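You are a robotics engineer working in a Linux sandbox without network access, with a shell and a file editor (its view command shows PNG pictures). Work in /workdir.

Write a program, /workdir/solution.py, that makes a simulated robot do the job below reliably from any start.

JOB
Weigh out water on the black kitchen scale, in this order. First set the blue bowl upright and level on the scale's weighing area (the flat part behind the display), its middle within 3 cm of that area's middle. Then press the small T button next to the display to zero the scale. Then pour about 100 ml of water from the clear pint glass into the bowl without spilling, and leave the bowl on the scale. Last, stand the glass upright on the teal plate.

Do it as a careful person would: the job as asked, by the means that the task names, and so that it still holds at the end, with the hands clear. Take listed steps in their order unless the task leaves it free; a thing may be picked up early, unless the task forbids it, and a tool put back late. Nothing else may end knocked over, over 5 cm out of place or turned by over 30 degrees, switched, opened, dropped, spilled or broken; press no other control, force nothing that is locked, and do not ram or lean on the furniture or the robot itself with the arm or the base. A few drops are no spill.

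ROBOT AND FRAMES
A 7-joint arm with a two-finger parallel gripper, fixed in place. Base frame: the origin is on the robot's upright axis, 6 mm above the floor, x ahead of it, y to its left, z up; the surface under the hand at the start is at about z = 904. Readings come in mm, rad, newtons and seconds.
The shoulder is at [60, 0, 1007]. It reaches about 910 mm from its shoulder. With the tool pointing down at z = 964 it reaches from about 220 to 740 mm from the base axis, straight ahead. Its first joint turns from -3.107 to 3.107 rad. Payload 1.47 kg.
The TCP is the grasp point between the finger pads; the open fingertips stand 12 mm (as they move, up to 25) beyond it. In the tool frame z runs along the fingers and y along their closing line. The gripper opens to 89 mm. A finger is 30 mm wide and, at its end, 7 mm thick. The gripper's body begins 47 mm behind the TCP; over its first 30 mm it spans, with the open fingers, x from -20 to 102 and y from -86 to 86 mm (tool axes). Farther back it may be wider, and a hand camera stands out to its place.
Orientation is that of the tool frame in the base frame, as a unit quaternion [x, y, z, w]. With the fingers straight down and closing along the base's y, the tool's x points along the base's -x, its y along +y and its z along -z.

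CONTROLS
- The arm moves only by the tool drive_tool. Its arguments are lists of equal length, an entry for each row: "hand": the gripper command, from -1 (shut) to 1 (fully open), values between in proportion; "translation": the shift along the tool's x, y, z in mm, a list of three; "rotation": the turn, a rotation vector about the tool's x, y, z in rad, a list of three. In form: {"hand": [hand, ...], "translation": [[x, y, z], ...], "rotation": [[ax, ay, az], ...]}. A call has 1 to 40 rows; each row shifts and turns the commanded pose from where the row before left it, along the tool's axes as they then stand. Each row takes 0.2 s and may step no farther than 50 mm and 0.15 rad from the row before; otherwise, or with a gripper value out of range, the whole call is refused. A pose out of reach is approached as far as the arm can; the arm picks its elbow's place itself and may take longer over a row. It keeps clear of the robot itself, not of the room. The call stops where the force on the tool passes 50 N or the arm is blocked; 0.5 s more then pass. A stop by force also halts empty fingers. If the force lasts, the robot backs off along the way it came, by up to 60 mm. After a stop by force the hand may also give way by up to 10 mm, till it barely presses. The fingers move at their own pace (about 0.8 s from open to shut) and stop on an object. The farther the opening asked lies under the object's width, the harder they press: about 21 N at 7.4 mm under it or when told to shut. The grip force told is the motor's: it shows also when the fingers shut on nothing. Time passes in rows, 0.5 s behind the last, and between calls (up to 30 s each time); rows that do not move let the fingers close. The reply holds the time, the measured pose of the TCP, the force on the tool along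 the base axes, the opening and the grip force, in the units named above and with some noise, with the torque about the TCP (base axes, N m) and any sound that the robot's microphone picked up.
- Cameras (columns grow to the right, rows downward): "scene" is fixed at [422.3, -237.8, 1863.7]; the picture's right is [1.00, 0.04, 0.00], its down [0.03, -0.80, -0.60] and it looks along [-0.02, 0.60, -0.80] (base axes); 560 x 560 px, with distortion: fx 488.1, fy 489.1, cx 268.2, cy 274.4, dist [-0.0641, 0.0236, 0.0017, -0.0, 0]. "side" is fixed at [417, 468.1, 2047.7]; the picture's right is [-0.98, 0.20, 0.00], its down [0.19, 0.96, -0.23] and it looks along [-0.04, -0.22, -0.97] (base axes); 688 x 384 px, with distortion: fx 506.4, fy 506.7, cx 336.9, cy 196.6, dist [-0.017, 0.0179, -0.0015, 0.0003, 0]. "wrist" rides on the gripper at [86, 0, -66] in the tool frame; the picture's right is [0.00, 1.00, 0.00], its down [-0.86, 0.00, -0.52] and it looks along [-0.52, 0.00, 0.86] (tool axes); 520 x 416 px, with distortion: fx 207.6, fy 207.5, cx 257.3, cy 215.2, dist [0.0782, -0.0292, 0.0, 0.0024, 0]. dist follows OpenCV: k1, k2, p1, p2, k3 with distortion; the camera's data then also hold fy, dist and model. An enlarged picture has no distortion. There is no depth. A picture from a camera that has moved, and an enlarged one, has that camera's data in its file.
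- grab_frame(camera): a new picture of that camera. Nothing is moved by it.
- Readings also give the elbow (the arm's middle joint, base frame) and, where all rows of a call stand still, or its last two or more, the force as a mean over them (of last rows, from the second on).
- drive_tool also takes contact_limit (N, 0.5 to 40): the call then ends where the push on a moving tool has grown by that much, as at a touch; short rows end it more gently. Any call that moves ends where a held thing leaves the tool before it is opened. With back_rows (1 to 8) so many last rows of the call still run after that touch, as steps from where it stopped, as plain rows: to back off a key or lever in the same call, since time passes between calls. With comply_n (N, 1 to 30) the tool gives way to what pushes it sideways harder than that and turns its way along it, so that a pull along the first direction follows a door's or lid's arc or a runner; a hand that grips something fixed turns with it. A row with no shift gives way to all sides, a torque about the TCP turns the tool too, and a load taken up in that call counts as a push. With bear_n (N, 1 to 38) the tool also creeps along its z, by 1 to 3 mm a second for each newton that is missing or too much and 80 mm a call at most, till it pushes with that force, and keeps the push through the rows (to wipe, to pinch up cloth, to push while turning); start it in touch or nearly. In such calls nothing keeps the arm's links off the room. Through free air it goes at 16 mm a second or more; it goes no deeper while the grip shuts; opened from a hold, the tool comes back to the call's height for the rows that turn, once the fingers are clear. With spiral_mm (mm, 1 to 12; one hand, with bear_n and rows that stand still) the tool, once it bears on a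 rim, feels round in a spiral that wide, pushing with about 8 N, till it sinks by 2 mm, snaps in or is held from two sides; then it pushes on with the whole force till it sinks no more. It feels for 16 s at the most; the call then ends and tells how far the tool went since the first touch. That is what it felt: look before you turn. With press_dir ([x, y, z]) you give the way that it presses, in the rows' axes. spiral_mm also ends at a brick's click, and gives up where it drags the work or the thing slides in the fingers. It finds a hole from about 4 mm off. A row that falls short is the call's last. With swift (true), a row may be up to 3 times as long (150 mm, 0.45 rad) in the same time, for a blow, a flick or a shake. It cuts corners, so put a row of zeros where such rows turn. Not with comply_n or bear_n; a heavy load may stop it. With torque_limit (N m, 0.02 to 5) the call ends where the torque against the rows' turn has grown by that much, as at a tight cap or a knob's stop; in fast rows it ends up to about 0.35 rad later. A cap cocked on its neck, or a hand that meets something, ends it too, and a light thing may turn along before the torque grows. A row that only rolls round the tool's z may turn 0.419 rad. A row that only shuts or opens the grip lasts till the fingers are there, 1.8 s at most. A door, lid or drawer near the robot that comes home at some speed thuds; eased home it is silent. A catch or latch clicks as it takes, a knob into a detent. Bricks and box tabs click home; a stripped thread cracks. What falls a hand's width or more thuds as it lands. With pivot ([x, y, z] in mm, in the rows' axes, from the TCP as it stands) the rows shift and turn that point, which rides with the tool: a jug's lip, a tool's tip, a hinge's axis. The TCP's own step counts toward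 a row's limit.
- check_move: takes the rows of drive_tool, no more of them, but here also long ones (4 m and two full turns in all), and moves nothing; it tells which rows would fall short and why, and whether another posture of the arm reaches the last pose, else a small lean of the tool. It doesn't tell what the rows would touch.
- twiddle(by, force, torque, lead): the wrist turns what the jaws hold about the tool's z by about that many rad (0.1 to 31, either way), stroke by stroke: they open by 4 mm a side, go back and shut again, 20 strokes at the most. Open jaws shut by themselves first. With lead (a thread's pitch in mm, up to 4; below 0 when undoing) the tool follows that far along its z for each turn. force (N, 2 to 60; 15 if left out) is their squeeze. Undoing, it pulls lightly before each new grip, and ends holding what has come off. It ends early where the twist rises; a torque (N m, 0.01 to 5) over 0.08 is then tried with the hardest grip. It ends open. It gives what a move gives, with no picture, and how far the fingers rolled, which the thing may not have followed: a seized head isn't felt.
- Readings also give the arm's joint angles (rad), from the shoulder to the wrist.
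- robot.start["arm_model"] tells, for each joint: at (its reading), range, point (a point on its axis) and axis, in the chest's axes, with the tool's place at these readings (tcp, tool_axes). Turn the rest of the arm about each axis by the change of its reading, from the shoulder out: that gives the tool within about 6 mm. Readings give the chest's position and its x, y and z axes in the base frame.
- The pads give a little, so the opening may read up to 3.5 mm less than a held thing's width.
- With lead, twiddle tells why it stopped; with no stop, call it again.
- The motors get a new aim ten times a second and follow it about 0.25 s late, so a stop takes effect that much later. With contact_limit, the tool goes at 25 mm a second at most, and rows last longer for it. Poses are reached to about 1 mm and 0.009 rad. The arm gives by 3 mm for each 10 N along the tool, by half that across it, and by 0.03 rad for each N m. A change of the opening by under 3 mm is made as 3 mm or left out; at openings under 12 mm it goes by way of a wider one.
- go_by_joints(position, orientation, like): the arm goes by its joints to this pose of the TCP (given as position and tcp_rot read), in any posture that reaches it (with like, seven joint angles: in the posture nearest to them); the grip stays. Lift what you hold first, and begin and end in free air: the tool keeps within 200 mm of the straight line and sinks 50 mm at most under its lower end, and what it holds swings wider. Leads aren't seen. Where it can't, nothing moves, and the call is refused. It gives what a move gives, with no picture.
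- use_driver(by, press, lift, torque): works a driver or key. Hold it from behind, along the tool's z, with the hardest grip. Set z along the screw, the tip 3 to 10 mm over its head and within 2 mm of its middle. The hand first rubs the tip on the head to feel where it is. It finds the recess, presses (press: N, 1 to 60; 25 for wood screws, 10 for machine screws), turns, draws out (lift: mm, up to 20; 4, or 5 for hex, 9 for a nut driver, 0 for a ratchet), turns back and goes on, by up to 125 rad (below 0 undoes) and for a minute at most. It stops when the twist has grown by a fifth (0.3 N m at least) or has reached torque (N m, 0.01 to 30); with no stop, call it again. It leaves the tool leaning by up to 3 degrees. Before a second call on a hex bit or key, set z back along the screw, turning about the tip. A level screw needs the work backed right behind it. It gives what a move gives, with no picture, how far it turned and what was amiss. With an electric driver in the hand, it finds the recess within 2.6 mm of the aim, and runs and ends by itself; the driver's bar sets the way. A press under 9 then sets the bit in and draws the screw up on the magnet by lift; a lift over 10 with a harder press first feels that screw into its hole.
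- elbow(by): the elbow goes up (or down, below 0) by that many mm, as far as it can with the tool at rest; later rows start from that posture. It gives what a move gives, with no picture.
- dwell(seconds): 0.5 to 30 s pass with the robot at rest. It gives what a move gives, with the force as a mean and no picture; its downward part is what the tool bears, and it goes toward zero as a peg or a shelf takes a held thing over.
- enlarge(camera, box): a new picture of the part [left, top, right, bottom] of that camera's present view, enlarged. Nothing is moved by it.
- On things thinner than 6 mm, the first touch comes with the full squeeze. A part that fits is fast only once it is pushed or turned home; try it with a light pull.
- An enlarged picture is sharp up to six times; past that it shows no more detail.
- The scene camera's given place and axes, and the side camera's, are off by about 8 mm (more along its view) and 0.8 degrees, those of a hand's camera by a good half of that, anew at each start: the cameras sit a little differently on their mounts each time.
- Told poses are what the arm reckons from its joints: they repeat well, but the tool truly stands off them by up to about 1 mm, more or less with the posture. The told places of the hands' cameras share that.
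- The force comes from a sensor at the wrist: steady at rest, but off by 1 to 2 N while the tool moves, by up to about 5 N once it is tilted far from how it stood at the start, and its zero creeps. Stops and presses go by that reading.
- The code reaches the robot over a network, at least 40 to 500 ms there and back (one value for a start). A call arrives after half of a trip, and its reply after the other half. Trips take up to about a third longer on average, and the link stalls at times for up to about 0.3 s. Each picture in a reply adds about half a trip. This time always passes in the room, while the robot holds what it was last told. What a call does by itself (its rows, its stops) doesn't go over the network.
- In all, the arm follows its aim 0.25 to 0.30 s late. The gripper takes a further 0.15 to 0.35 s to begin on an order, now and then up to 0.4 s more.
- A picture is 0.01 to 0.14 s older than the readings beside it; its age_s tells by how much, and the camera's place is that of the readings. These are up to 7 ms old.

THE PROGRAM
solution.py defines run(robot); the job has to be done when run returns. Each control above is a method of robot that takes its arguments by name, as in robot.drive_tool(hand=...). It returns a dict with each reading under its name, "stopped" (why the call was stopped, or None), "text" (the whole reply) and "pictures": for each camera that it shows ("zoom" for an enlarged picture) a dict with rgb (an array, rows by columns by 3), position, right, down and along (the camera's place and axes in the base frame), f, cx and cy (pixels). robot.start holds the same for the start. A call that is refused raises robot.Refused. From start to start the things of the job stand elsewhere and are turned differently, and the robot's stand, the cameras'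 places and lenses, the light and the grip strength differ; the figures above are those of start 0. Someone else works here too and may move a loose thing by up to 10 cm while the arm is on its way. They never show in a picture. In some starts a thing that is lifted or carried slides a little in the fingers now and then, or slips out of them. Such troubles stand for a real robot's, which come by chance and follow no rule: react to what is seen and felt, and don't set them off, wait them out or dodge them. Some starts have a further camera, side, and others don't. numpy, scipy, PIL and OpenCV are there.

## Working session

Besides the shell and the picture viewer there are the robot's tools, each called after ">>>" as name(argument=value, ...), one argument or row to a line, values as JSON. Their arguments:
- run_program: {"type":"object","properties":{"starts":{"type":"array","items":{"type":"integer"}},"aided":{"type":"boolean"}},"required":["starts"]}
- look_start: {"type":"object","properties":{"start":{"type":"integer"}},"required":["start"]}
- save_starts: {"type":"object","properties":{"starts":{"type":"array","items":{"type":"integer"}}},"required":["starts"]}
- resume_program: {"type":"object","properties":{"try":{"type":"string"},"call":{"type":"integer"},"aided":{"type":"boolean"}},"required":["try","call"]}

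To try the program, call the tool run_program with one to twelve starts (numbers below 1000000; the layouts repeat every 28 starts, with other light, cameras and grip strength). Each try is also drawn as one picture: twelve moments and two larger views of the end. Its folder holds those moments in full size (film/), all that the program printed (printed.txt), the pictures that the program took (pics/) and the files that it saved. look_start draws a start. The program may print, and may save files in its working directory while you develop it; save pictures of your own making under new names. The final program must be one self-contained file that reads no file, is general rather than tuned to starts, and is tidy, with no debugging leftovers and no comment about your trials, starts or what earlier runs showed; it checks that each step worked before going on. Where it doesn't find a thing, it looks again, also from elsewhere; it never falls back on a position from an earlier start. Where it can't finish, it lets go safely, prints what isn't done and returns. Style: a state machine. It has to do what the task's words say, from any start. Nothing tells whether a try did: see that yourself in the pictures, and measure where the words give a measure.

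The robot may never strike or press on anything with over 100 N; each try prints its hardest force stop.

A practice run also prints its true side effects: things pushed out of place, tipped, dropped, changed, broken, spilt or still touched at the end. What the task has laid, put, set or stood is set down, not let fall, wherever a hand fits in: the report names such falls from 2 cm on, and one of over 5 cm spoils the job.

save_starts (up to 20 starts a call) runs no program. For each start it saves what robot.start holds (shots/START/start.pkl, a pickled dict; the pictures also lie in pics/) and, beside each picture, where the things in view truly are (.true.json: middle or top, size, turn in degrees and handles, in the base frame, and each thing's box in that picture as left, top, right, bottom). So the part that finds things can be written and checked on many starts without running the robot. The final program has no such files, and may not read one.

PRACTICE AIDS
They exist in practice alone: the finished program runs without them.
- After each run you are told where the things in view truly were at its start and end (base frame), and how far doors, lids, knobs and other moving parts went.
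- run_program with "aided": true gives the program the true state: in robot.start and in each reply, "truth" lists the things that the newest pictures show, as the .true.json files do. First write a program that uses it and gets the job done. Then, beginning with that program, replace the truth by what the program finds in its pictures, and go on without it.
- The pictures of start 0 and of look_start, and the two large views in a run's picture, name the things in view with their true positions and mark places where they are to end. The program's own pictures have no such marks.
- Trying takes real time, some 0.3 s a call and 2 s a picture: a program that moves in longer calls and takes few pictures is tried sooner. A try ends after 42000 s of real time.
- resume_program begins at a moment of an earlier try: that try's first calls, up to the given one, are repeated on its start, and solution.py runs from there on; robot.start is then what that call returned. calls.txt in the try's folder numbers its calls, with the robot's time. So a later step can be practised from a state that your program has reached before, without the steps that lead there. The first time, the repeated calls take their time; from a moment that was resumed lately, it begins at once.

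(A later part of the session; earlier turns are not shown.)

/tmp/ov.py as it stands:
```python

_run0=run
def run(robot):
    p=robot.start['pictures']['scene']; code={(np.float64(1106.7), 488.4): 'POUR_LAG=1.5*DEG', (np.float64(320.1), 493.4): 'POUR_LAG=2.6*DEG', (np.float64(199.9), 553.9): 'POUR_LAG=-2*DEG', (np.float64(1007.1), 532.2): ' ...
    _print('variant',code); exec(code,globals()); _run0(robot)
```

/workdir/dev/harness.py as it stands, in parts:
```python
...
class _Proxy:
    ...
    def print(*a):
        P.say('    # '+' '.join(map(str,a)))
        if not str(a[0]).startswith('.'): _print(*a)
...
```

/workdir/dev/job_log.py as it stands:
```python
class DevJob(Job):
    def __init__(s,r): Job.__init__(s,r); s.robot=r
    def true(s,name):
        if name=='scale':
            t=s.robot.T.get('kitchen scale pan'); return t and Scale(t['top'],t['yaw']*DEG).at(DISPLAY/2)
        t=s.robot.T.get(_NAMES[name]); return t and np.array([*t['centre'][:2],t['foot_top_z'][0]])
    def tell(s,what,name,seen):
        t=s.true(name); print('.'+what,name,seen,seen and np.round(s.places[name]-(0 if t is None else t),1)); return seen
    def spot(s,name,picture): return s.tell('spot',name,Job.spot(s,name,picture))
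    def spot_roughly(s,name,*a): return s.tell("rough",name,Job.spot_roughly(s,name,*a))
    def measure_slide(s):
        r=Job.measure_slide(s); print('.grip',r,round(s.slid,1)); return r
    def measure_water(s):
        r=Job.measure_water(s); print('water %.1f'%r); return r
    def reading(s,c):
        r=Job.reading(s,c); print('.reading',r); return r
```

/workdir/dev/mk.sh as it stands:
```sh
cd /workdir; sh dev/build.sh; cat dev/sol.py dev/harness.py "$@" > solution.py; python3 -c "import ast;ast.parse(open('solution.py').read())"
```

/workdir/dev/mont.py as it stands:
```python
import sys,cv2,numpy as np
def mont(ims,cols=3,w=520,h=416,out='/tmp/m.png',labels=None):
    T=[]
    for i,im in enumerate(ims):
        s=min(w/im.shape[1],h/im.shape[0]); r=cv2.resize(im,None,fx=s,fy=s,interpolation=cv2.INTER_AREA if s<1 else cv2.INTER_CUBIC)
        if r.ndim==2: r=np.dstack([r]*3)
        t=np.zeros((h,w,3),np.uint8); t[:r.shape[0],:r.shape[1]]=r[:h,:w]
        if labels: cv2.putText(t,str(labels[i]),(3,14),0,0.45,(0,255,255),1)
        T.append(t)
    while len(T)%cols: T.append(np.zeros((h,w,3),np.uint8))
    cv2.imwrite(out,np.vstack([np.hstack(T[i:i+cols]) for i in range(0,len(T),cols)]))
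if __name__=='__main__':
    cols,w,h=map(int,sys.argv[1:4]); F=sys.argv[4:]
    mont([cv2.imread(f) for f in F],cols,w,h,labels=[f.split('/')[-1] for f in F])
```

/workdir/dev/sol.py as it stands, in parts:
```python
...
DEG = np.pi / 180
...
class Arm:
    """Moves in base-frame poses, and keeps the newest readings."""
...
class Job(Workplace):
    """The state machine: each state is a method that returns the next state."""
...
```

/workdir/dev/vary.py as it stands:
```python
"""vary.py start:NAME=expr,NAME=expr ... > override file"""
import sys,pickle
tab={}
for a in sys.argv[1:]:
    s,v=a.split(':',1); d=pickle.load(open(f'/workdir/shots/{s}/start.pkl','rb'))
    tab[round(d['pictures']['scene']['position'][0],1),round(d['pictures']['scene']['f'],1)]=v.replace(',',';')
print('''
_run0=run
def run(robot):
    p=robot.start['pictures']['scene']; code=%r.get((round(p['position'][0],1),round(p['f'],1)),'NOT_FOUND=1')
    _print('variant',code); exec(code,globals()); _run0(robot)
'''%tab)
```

>>> run_program(
  starts=[100,101,102,103,104,105,106,107,108,109,110,127],
  aided=false,
)

```text
start 100: the program ran to its end; ended at 171 s after 120 calls; force stops 0; side effects: none; picture: runs/017_start100/film.png
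truly, at the start (base frame, mm): prep bowl middle [131.0, 636.0, 939.0], turned -68.0 degrees; kitchen scale pan top [344.0, 516.0, 921.0], turned -46.0 degrees; kitchen scale tare button middle [308.0, 405.0, 922.0], slid to -0.0 (shut 0.0, open 2.0); pint glass middle [536.0, 166.0, 977.0], turned 55.0 degrees; side plate middle [693.0, 504.0, 913.0], turned 121.0 degrees; kitchen scale middle [331.0, 504.0, 912.0], turned -46.0 degrees
truly, at the end (base frame, mm): prep bowl middle [346.0, 517.0, 957.0], turned -92.0 degrees; kitchen scale pan top [344.0, 516.0, 921.0], turned -46.0 degrees; kitchen scale tare button middle [308.0, 405.0, 922.0], slid to -0.0 (shut 0.0, open 2.0); pint glass middle [691.0, 501.0, 983.0], turned 65.0 degrees; side plate middle [693.0, 504.0, 913.0], turned 121.0 degrees; kitchen scale middle [331.0, 504.0, 912.0], turned -46.0 degrees
truly, parts that move: kitchen scale tare button slides from 0 (shut) to 2 (open) mm: -0 at the start, -0 to 1.3 on the way, -0 at the end; soap dispenser pump slides from 0 (shut) to 13 (open) mm: -0 at the start, -0 to -0 on the way, -0 at the end
The scale shows 98 g.
The scale shows 98 g.

start 101: the program ran to its end; ended at 140 s after 120 calls; force stops 0; side effects: none; picture: runs/017_start101/film.png
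truly, at the start (base frame, mm): prep bowl middle [178.0, 494.0, 944.0], turned 30.0 degrees; kitchen scale pan top [373.0, 376.0, 926.0], turned -51.0 degrees; kitchen scale tare button middle [326.0, 268.0, 928.0], slid to -0.0 (shut 0.0, open 2.0); pint glass middle [470.0, 225.0, 983.0], turned 126.0 degrees; side plate middle [661.0, 276.0, 918.0], turned -124.0 degrees; kitchen scale middle [359.0, 365.0, 917.0], turned -51.0 degrees
truly, at the end (base frame, mm): prep bowl middle [378.0, 371.0, 962.0], turned -3.0 degrees; kitchen scale pan top [373.0, 376.0, 926.0], turned -51.0 degrees; kitchen scale tare button middle [326.0, 268.0, 928.0], slid to -0.0 (shut 0.0, open 2.0); pint glass middle [660.0, 275.0, 989.0], turned 111.0 degrees; side plate middle [661.0, 276.0, 918.0], turned -124.0 degrees; kitchen scale middle [359.0, 365.0, 917.0], turned -51.0 degrees
truly, parts that move: kitchen scale tare button slides from 0 (shut) to 2 (open) mm: -0 at the start, -0 to 0.9 on the way, -0 at the end
The scale shows 104 g.
The scale shows 104 g.

start 102: the program ran to its end; ended at 174 s after 122 calls; force stops 0; side effects: none; picture: runs/017_start102/film.png
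truly, at the start (base frame, mm): prep bowl middle [578.0, -188.0, 950.0], turned -75.0 degrees; kitchen scale pan top [454.0, -386.0, 932.0], turned -134.0 degrees; kitchen scale tare button middle [340.0, -354.0, 933.0], slid to -0.0 (shut 0.0, open 2.0); pint glass middle [233.0, -638.0, 988.0], turned -69.0 degrees; side plate middle [613.0, -574.0, 924.0], turned -71.0 degrees; kitchen scale middle [441.0, -373.0, 923.0], turned -134.0 degrees
truly, at the end (base frame, mm): prep bowl middle [454.0, -386.0, 968.0], turned -84.0 degrees; kitchen scale pan top [454.0, -386.0, 932.0], turned -134.0 degrees; kitchen scale tare button middle [341.0, -354.0, 933.0], slid to -0.0 (shut 0.0, open 2.0); pint glass middle [611.0, -574.0, 994.0], turned -30.0 degrees; side plate middle [613.0, -574.0, 924.0], turned -71.0 degrees; kitchen scale middle [441.0, -373.0, 923.0], turned -134.0 degrees
truly, parts that move: kitchen scale tare button slides from 0 (shut) to 2 (open) mm: -0 at the start, -0 to 0.8 on the way, -0 at the end; soap dispenser pump slides from 0 (shut) to 13 (open) mm: -0 at the start, -0 to -0 on the way, -0 at the end
The scale shows 97 g.
The scale shows 97 g.

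start 103: the program ran to its end; ended at 159 s after 121 calls; force stops 0; side effects: none; picture: runs/017_start103/film.png
truly, at the start (base frame, mm): prep bowl middle [109.0, 555.0, 947.0], turned -44.0 degrees; kitchen scale pan top [337.0, 453.0, 930.0], turned -42.0 degrees; kitchen scale tare button middle [309.0, 339.0, 931.0], slid to -0.0 (shut 0.0, open 2.0); pint glass middle [343.0, 147.0, 986.0], turned 83.0 degrees; side plate middle [781.0, 296.0, 921.0], turned 72.0 degrees; kitchen scale middle [325.0, 439.0, 921.0], turned -42.0 degrees
truly, at the end (base frame, mm): prep bowl middle [337.0, 454.0, 965.0], turned -68.0 degrees; kitchen scale pan top [337.0, 453.0, 930.0], turned -42.0 degrees; kitchen scale tare button middle [309.0, 339.0, 931.0], slid to -0.0 (shut 0.0, open 2.0); pint glass middle [780.0, 295.0, 992.0], turned 53.0 degrees; side plate middle [781.0, 296.0, 921.0], turned 72.0 degrees; kitchen scale middle [325.0, 439.0, 921.0], turned -42.0 degrees
truly, parts that move: kitchen scale tare button slides from 0 (shut) to 2 (open) mm: -0 at the start, -0 to 0.9 on the way, -0 at the end; peninsula second drawer slides from 0 (shut) to 410 (open) mm: 0 at the start, 0 to 0 on the way, 0 at the end
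The scale shows 103 g.
The scale shows 103 g.

start 104: the program ran to its end; ended at 224 s after 134 calls; force stops 0; side effects: none; picture: runs/017_start104/film.png
truly, at the start (base frame, mm): prep bowl middle [151.0, 675.0, 936.0], turned -178.0 degrees; kitchen scale pan top [335.0, 545.0, 918.0], turned -48.0 degrees; kitchen scale tare button middle [295.0, 435.0, 920.0], slid to -0.0 (shut 0.0, open 2.0); pint glass middle [526.0, 233.0, 975.0], turned 72.0 degrees; side plate middle [664.0, 517.0, 910.0], turned -36.0 degrees
truly, at the end (base frame, mm): prep bowl middle [340.0, 544.0, 954.0], turned 158.0 degrees; kitchen scale pan top [335.0, 546.0, 918.0], turned -48.0 degrees; kitchen scale tare button middle [295.0, 435.0, 920.0], slid to -0.0 (shut 0.0, open 2.0); pint glass middle [663.0, 524.0, 981.0], turned 81.0 degrees; side plate middle [664.0, 517.0, 910.0], turned -36.0 degrees; kitchen scale middle [322.0, 534.0, 909.0], turned -48.0 degrees
truly, parts that move: kitchen scale tare button slides from 0 (shut) to 2 (open) mm: -0 at the start, -0 to 0.9 on the way, -0 at the end; soap dispenser pump slides from 0 (shut) to 13 (open) mm: -0 at the start, -0 to -0 on the way, -0 at the end
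The scale shows 70 g.
The scale shows 121 g.
The scale shows 121 g.
Not done: pour about 100 ml into the bowl.

start 105: the program ran to its end; ended at 175 s after 143 calls; force stops 0; side effects: none; picture: runs/017_start105/film.png
truly, at the start (base frame, mm): prep bowl middle [138.0, 534.0, 947.0], turned -69.0 degrees; kitchen scale pan top [318.0, 427.0, 930.0], turned -46.0 degrees; kitchen scale tare button middle [281.0, 315.0, 931.0], slid to -0.0 (shut 0.0, open 2.0); pint glass middle [596.0, 100.0, 986.0], turned 158.0 degrees; side plate middle [709.0, 271.0, 921.0], turned -87.0 degrees; kitchen scale middle [305.0, 414.0, 921.0], turned -46.0 degrees
truly, at the end (base frame, mm): prep bowl middle [320.0, 430.0, 965.0], turned -89.0 degrees; kitchen scale pan top [318.0, 427.0, 930.0], turned -46.0 degrees; kitchen scale tare button middle [281.0, 315.0, 931.0], slid to -0.0 (shut 0.0, open 2.0); pint glass middle [709.0, 271.0, 992.0], turned 171.0 degrees; side plate middle [709.0, 271.0, 921.0], turned -87.0 degrees; kitchen scale middle [305.0, 414.0, 921.0], turned -46.0 degrees
truly, parts that move: kitchen scale tare button slides from 0 (shut) to 2 (open) mm: -0 at the start, -0 to 1 on the way, -0 at the end
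Trouble: the bowl has been moved.
The scale shows 98 g.
The scale shows 98 g.

start 106: the program ran to its end; ended at 198 s after 120 calls; force stops 0; side effects: none; picture: runs/017_start106/film.png
truly, at the start (base frame, mm): prep bowl middle [117.0, 527.0, 942.0], turned -44.0 degrees; kitchen scale pan top [353.0, 421.0, 924.0], turned -43.0 degrees; kitchen scale tare button middle [323.0, 308.0, 925.0], slid to -0.0 (shut 0.0, open 2.0); pint glass middle [538.0, 76.0, 980.0], turned -146.0 degrees; side plate middle [528.0, 601.0, 916.0], turned 35.0 degrees; kitchen scale middle [341.0, 408.0, 915.0], turned -43.0 degrees
truly, at the end (base frame, mm): prep bowl middle [353.0, 424.0, 960.0], turned -71.0 degrees; kitchen scale pan top [353.0, 421.0, 924.0], turned -43.0 degrees; kitchen scale tare button middle [323.0, 308.0, 925.0], slid to -0.0 (shut 0.0, open 2.0); pint glass middle [529.0, 599.0, 986.0], turned -104.0 degrees; side plate middle [528.0, 601.0, 916.0], turned 35.0 degrees; kitchen scale middle [341.0, 408.0, 915.0], turned -43.0 degrees
truly, parts that move: kitchen scale tare button slides from 0 (shut) to 2 (open) mm: -0 at the start, -0 to 0.7 on the way, -0 at the end
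The scale shows 98 g.
The scale shows 98 g.

start 107: the program ran to its end; ended at 206 s after 137 calls; force stops 0; side effects: none; picture: runs/017_start107/film.png
truly, at the start (base frame, mm): prep bowl middle [88.0, 632.0, 955.0], turned 135.0 degrees; kitchen scale pan top [314.0, 520.0, 937.0], turned -44.0 degrees; kitchen scale tare button middle [282.0, 407.0, 938.0], slid to -0.0 (shut 0.0, open 2.0); pint glass middle [326.0, 190.0, 993.0], turned -52.0 degrees; side plate middle [772.0, 379.0, 929.0], turned -132.0 degrees; kitchen scale middle [302.0, 507.0, 928.0], turned -44.0 degrees
truly, at the end (base frame, mm): prep bowl middle [308.0, 521.0, 973.0], turned 116.0 degrees; kitchen scale pan top [314.0, 520.0, 937.0], turned -44.0 degrees; kitchen scale tare button middle [282.0, 407.0, 938.0], slid to -0.0 (shut 0.0, open 2.0); pint glass middle [771.0, 379.0, 999.0], turned -80.0 degrees; side plate middle [772.0, 379.0, 929.0], turned -132.0 degrees; kitchen scale middle [302.0, 507.0, 928.0], turned -44.0 degrees
truly, parts that move: kitchen scale tare button slides from 0 (shut) to 2 (open) mm: -0 at the start, -0 to 1.3 on the way, -0 at the end
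Trouble: the bowl has been moved.
The scale shows 99 g.
The scale shows 99 g.

start 108: the program ran to its end; ended at 158 s after 120 calls; force stops 0; side effects: none; picture: runs/017_start108/film.png
truly, at the start (base frame, mm): prep bowl middle [502.0, 362.0, 944.0], turned 72.0 degrees; kitchen scale pan top [635.0, 166.0, 927.0], turned -87.0 degrees; kitchen scale tare button middle [533.0, 106.0, 928.0], slid to -0.0 (shut 0.0, open 2.0); pint glass middle [568.0, -207.0, 983.0], turned -72.0 degrees; side plate middle [836.0, -171.0, 918.0], turned -114.0 degrees
truly, at the end (base frame, mm): prep bowl middle [637.0, 165.0, 962.0], turned 48.0 degrees; kitchen scale pan top [635.0, 166.0, 927.0], turned -87.0 degrees; kitchen scale tare button middle [533.0, 106.0, 928.0], slid to -0.0 (shut 0.0, open 2.0); pint glass middle [833.0, -170.0, 989.0], turned -73.0 degrees; side plate middle [836.0, -171.0, 918.0], turned -114.0 degrees; kitchen scale middle [617.0, 165.0, 918.0], turned -87.0 degrees
truly, parts that move: kitchen scale tare button slides from 0 (shut) to 2 (open) mm: -0 at the start, -0 to 0.8 on the way, -0 at the end
The scale shows 98 g.
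The scale shows 98 g.

start 109: the program ran to its end; ended at 197 s after 120 calls; force stops 0; side effects: none; picture: runs/017_start109/film.png
truly, at the start (base frame, mm): prep bowl middle [199.0, 518.0, 947.0], turned 113.0 degrees; kitchen scale pan top [368.0, 387.0, 929.0], turned -48.0 degrees; kitchen scale tare button middle [327.0, 276.0, 930.0], slid to -0.0 (shut 0.0, open 2.0); pint glass middle [328.0, 152.0, 985.0], turned -37.0 degrees; side plate middle [602.0, 189.0, 921.0], turned -115.0 degrees; kitchen scale middle [355.0, 375.0, 920.0], turned -48.0 degrees
truly, at the end (base frame, mm): prep bowl middle [369.0, 389.0, 965.0], turned 89.0 degrees; kitchen scale pan top [368.0, 387.0, 929.0], turned -48.0 degrees; kitchen scale tare button middle [327.0, 276.0, 930.0], slid to -0.0 (shut 0.0, open 2.0); pint glass middle [600.0, 189.0, 991.0], turned -78.0 degrees; side plate middle [602.0, 189.0, 921.0], turned -115.0 degrees; kitchen scale middle [355.0, 375.0, 920.0], turned -48.0 degrees
truly, parts that move: kitchen scale tare button slides from 0 (shut) to 2 (open) mm: -0 at the start, -0 to 1.1 on the way, -0 at the end
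The scale shows 104 g.
The scale shows 104 g.

start 110: the program ran to its end; ended at 186 s after 142 calls; force stops 0; side effects: none; picture: runs/017_start110/film.png
truly, at the start (base frame, mm): prep bowl middle [489.0, -448.0, 953.0], turned -175.0 degrees; kitchen scale pan top [239.0, -486.0, 935.0], turned 177.0 degrees; kitchen scale tare button middle [189.0, -379.0, 936.0], slid to -0.0 (shut 0.0, open 2.0); pint glass middle [26.0, -361.0, 991.0], turned 32.0 degrees; side plate middle [80.0, -796.0, 927.0], turned 2.0 degrees; kitchen scale middle [240.0, -468.0, 926.0], turned 177.0 degrees
truly, at the end (base frame, mm): prep bowl middle [242.0, -484.0, 971.0], turned 170.0 degrees; kitchen scale pan top [239.0, -486.0, 935.0], turned 177.0 degrees; kitchen scale tare button middle [190.0, -379.0, 936.0], slid to -0.0 (shut 0.0, open 2.0); pint glass middle [82.0, -795.0, 997.0], turned 28.0 degrees; side plate middle [80.0, -796.0, 927.0], turned 2.0 degrees; kitchen scale middle [240.0, -468.0, 926.0], turned 177.0 degrees
truly, parts that move: kitchen scale tare button slides from 0 (shut) to 2 (open) mm: -0 at the start, -0 to 1.4 on the way, -0 at the end; soap dispenser pump slides from 0 (shut) to 13 (open) mm: -0 at the start, -0 to -0 on the way, -0 at the end
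Trouble: the bowl has been moved.
The scale shows 99 g.
The scale shows 99 g.

start 127: the program ran to its end; ended at 169 s after 120 calls; force stops 0; side effects: none; picture: runs/017_start127/film.png
truly, at the start (base frame, mm): prep bowl middle [546.0, -350.0, 948.0], turned -126.0 degrees; kitchen scale pan top [326.0, -426.0, 930.0], turned -174.0 degrees; kitchen scale tare button middle [260.0, -328.0, 931.0], slid to -0.0 (shut 0.0, open 2.0); pint glass middle [55.0, -405.0, 986.0], turned 25.0 degrees; side plate middle [68.0, -782.0, 922.0], turned -131.0 degrees
truly, at the end (base frame, mm): prep bowl middle [327.0, -426.0, 966.0], turned -118.0 degrees; kitchen scale pan top [326.0, -426.0, 930.0], turned -174.0 degrees; kitchen scale tare button middle [260.0, -328.0, 931.0], slid to -0.0 (shut 0.0, open 2.0); pint glass middle [69.0, -780.0, 992.0], turned 23.0 degrees; side plate middle [68.0, -782.0, 922.0], turned -131.0 degrees; kitchen scale middle [324.0, -408.0, 921.0], turned -174.0 degrees
truly, parts that move: kitchen scale tare button slides from 0 (shut) to 2 (open) mm: -0 at the start, -0 to 1.2 on the way, -0 at the end
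The scale shows 95 g.
The scale shows 95 g.
```

```bash
cd /workdir/runs/017_start104; cp ../../solution.py /workdir/dev/solution_v1.py; ls . pics | head -120 | tr '\n' ' '; sed -n 78,112p calls.txt | cut -c1-170
```

```text
.: calls.txt film film.png pics printed.txt solution.py  pics: 000_scene.json 000_scene.png 000_side.json 000_side.png 000_wrist.json 000_wrist.png 001_scene.json 001_scene.png 002_side.json 002_side.png 003_wrist.json 003_wrist.png 005_wrist.json 005_wrist.png 008_wrist.json 008_wrist.png 009_zoom.json 009_zoom.png 010_zoom.json 010_zoom.png 011_zoom.json 011_zoom.png 013_wrist.json 013_wrist.png 015_zoom.json 015_zoom.png 017_wrist.json 017_wrist.png 018_zoom.json 018_zoom.png 021_wrist.json 021_wrist.png 022_zoom.json 022_zoom.png 023_scene.json 023_scene.png 024_side.json 024_side.png 025_wrist.json 025_wrist.png 028_wrist.json 028_wrist.png 030_wrist.json 030_wrist.png 033_wrist.json 033_wrist.png 035_wrist.json 035_wrist.png 042_wrist.json 042_wrist.png 050_wrist.json 050_wrist.png 052_wrist.json 052_wrist.png 053_wrist.json 053_wrist.png 054_zoom.json 054_zoom.png 056_wrist.json 056_wrist.png 057_zoom.json 057_zoom.png 058_wrist.json 058_wrist.png 070_wrist.json 070_wrist.png 071_wrist.json 071_wrist.png 072_zoom.json 072_zoom.png 073_wrist.json 073_wrist.png 075_zoom.json 075_zoom.png 077_wrist.json 077_wrist.png 080_wrist.json 080_wrist.png 083_wrist.json 083_wrist.png 086_wrist.json 086_wrist.png 088_wrist.json 088_wrist.png 091_wrist.json 091_wrist.png 092_zoom.json 092_zoom.png 093_wrist.json 093_wrist.png 095_wrist.json 095_wrist.png 098_wrist.json 098_wrist.png 103_wrist.json 103_wrist.png 106_wrist.json 106_wrist.png 107_scene.json 107_scene.png 108_wrist.json 108_wrist.png 113_wrist.json 113_wrist.png 115_wrist.json 115_wrist.png 117_zoom.json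 117_zoom.png 118_zoom.json 118_zoom.png 119_zoom.json 78 123.6 s grab_frame
79 126.4 s drive_tool
80 126.8 s grab_frame
81 131.1 s drive_tool
82 133.2 s drive_tool
83 136.7 s drive_tool
84 137.1 s grab_frame
85 142.3 s drive_tool
86 142.7 s grab_frame
87 143.5 s grab_frame
88 144.2 s grab_frame
89 147.6 s drive_tool
90 153.9 s drive_tool
91 156.8 s drive_tool
92 157.2 s grab_frame
93 161.7 s drive_tool
94 162.1 s grab_frame
95 162.7 s enlarge
96 163.3 s enlarge
97 163.9 s enlarge
98 164.6 s grab_frame
99 168.9 s drive_tool
100 169.3 s grab_frame
101 170.1 s grab_frame
102 170.9 s grab_frame
103 174.3 s drive_tool
104 179.8 s drive_tool
105 182.7 s drive_tool
106 183.1 s grab_frame
107 187.3 s drive_tool
108 187.7 s grab_frame
109 188.2 s enlarge
110 188.9 s enlarge
111 189.5 s enlarge
112 190.2 s grab_frame
```

```bash
cd /workdir/runs/017_start104/pics; ls *.png | tail -42 | tr '\n' ' '; python3 /workdir/dev/mont.py 4 480 384 092_zoom.png $(ls 1[0-4]*_wrist.png | head -15)
```

```text
077_wrist.png 080_wrist.png 083_wrist.png 086_wrist.png 088_wrist.png 091_wrist.png 092_zoom.png 093_wrist.png 095_wrist.png 098_wrist.png 103_wrist.png 106_wrist.png 107_scene.png 108_wrist.png 113_wrist.png 115_wrist.png 117_zoom.png 118_zoom.png 119_zoom.png 120_wrist.png 122_wrist.png 123_scene.png 124_wrist.png 129_wrist.png 131_wrist.png 132_zoom.png 133_zoom.png 134_zoom.png 136_wrist.png 138_wrist.png 140_side.png 141_wrist.png 144_side.png 145_wrist.png 150_wrist.png 153_wrist.png 155_wrist.png 156_wrist.png 157_zoom.png 158_wrist.png 159_zoom.png 160_wrist.png 
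```

View /tmp/m.png

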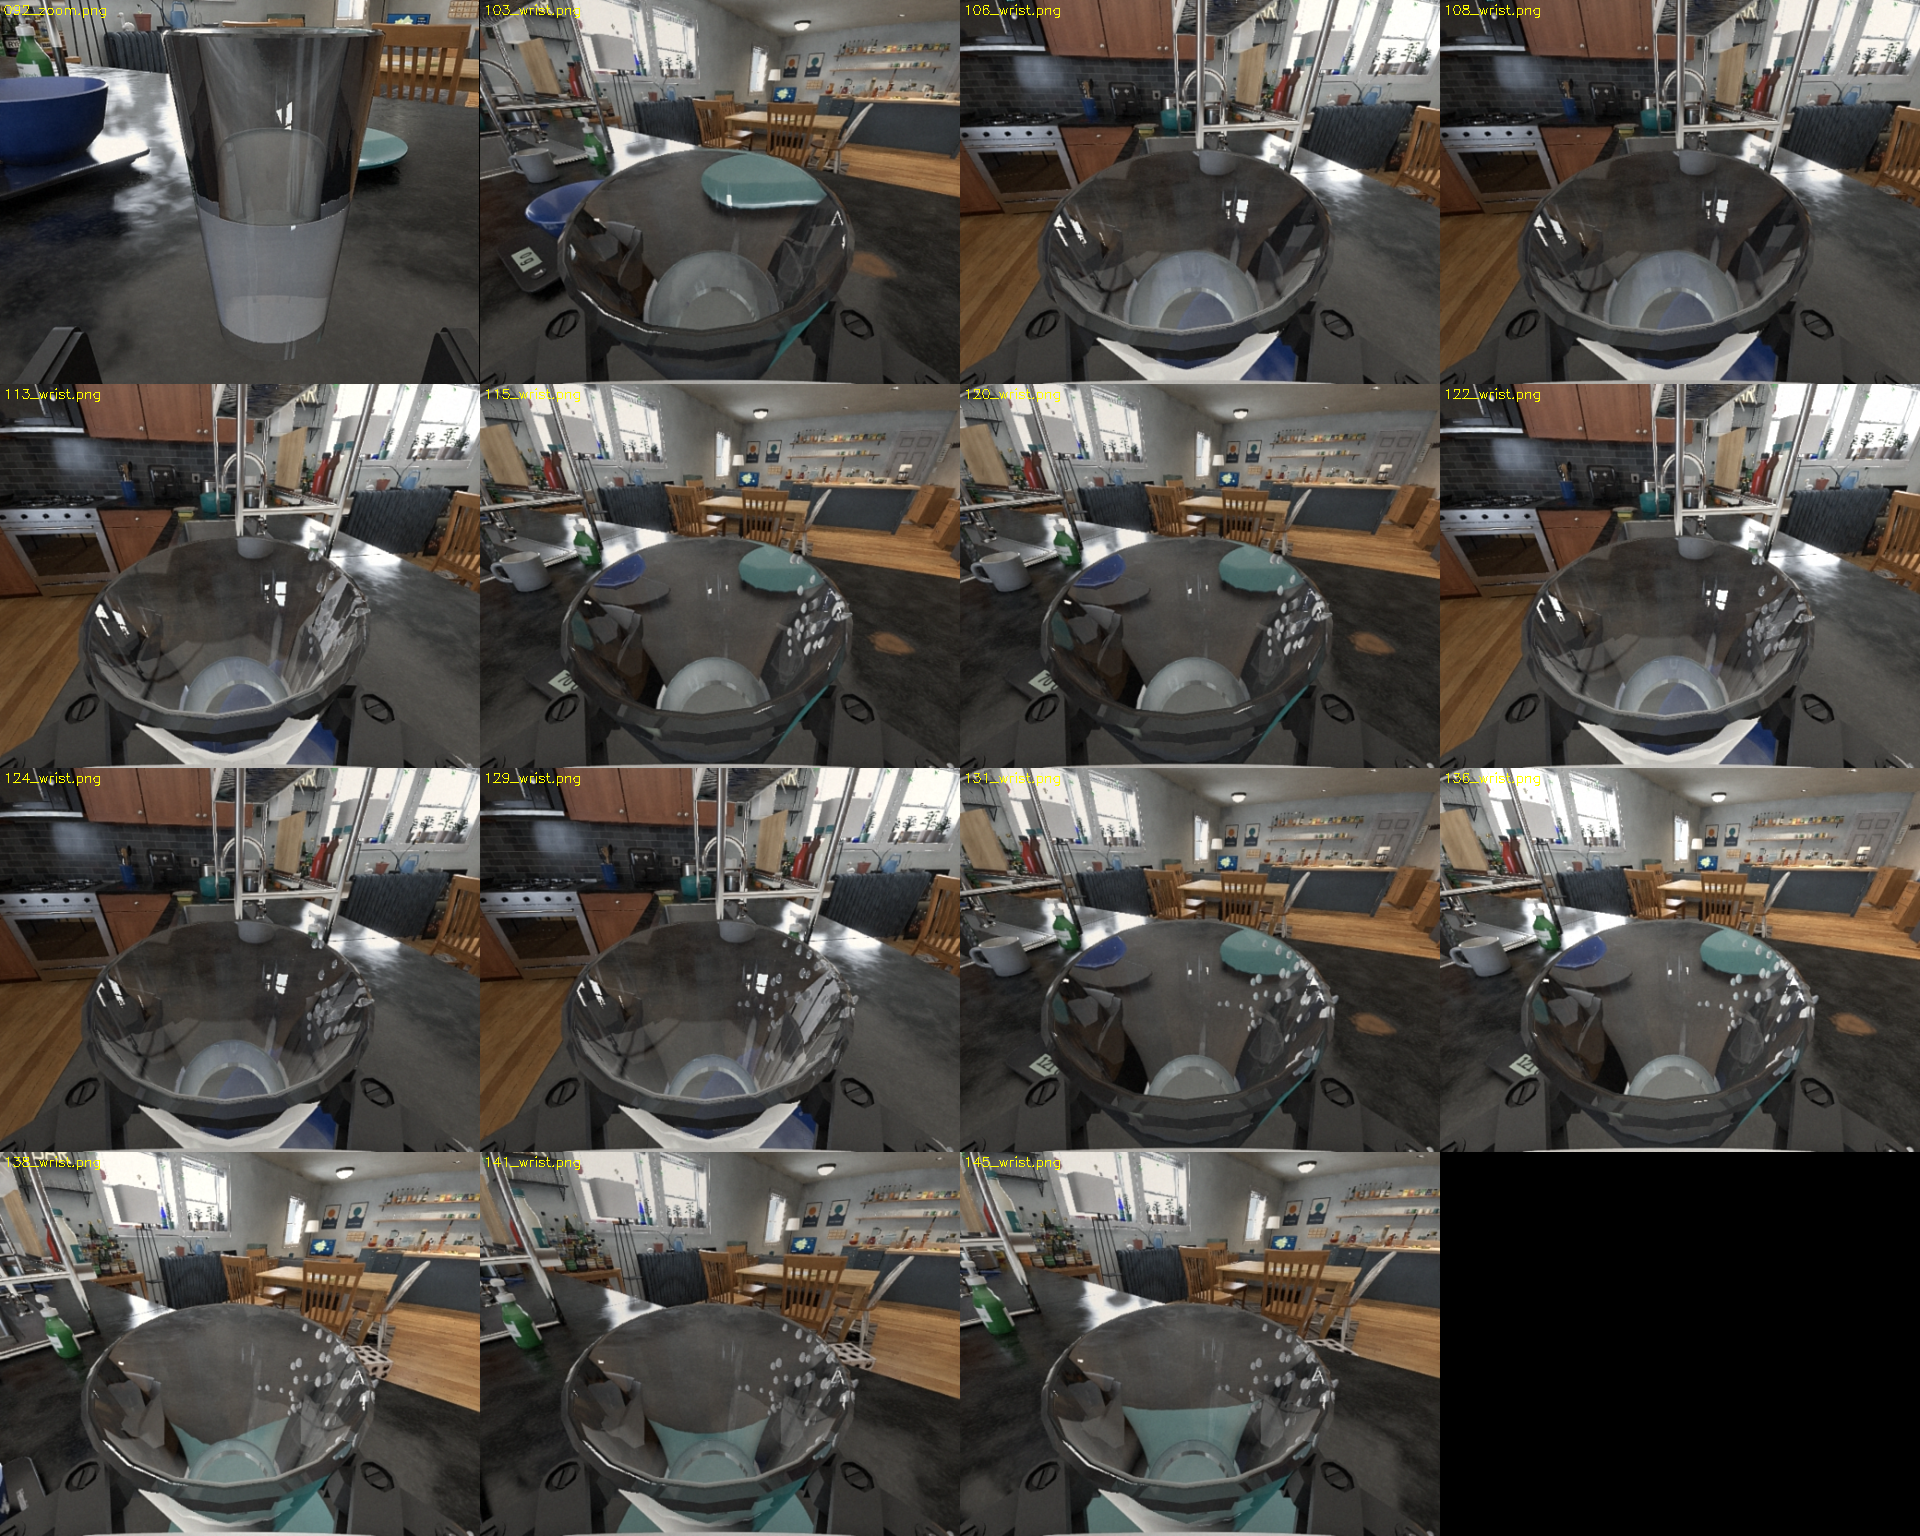

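```bash
cd /workdir; cat > dev/x5.py <<'EOF'
SPLIT=1
_follow=Arm.follow
def _f2(s,poses,touch=None):
    f=_sys._getframe(1)
    if SPLIT and f.f_code.co_name=='pour' and poses is f.f_locals.get('pouring'):
        tl=[np.arccos(p[1][2,0])/DEG for p in poses]; k=int(np.argmax(tl)); j=int(np.searchsorted(tl[:k],54))
        cuts=[0,j,k+1] if SPLIT==1 else [0,j,*range(j+2,k,2),k+1]
        def tell():
            t=s.robot.T['pint glass']; print('tool tilt %.1f true %s centre %s w %s'%(np.arccos(s.pose[1][2,0])/DEG,t['tilt'],np.round(s.pose[1].T@(np.array(t['centre'])-s.pose[0]),1),s.opening))
        tell()
        for a,b in zip(cuts,cuts[1:]):
            _follow(s,poses[a:b]); tell()
            if b==j: s.robot.grab_frame(camera='wrist')
        _follow(s,poses[k+5:]); tell(); print(s.robot.T['pint glass']); return False
    return _follow(s,poses,touch)
Arm.follow=_f2
Job.place_glass=lambda s:None
EOF
echo
```

```text
(no output)
```

>>> save_starts(
  starts=[104,111,112,113,114,115,116,117,118,119,120,121,122,123,124,125],
)

```text
shots/104: start.pkl, pics/000_scene.true.json, pics/000_wrist.true.json, pics/000_side.true.json
shots/111: start.pkl, pics/000_scene.true.json, pics/000_wrist.true.json, pics/000_side.true.json
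shots/112: start.pkl, pics/000_scene.true.json, pics/000_wrist.true.json, pics/000_side.true.json
shots/113: start.pkl, pics/000_scene.true.json, pics/000_wrist.true.json, pics/000_side.true.json
shots/114: start.pkl, pics/000_scene.true.json, pics/000_wrist.true.json, pics/000_side.true.json
shots/115: start.pkl, pics/000_scene.true.json, pics/000_wrist.true.json, pics/000_side.true.json
shots/116: start.pkl, pics/000_scene.true.json, pics/000_wrist.true.json, pics/000_side.true.json
shots/117: start.pkl, pics/000_scene.true.json, pics/000_wrist.true.json, pics/000_side.true.json
shots/118: start.pkl, pics/000_scene.true.json, pics/000_wrist.true.json, pics/000_side.true.json
shots/119: start.pkl, pics/000_scene.true.json, pics/000_wrist.true.json, pics/000_side.true.json
shots/120: start.pkl, pics/000_scene.true.json, pics/000_wrist.true.json, pics/000_side.true.json
shots/121: start.pkl, pics/000_scene.true.json, pics/000_wrist.true.json, pics/000_side.true.json
shots/122: start.pkl, pics/000_scene.true.json, pics/000_wrist.true.json, pics/000_side.true.json
shots/123: start.pkl, pics/000_scene.true.json, pics/000_wrist.true.json, pics/000_side.true.json
shots/124: start.pkl, pics/000_scene.true.json, pics/000_wrist.true.json, pics/000_side.true.json
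shots/125: start.pkl, pics/000_scene.true.json, pics/000_wrist.true.json, pics/000_side.true.json
```

```bash
cd /workdir; python3 - <<'EOF'
import re
s=open('/workdir/dev/vary.py').read().replace("v.replace(',',';')","v.replace(',',';').replace('~',',')")
open('/workdir/dev/vary.py','w').write(s)
EOF
python3 dev/vary.py "111:LEVEL_GRIP=Grip(95.~0.~0.)" "112:LEVEL_GRIP=Grip(95.~0.~0.)" "113:LEVEL_GRIP=Grip(62.~0.~0.)" "114:LEVEL_GRIP=Grip(85.~0.~0.)" > /tmp/ov.py; sh dev/mk.sh dev/job_log.py dev/x5.py /tmp/ov.py; tail -8 solution.py
```

```text
Arm.follow=_f2
Job.place_glass=lambda s:None

_run0=run
def run(robot):
    p=robot.start['pictures']['scene']; code={(np.float64(1032.0), 496.5): 'LEVEL_GRIP=Grip(95.,0.,0.)', (np.float64(912.7), 518.8): 'LEVEL_GRIP=Grip(95.,0.,0.)', (np.float64(679.7), 579.0): 'LEVEL_GRIP=Grip(62.,0.,0.)', (np.float64(481.3), 682.1): 'LEVEL_GRIP=Grip(85.,0.,0.)'}.get((round(p['position'][0],1),round(p['f'],1)),'NOT_FOUND=1')
    _print('variant',code); exec(code,globals()); _run0(robot)
```

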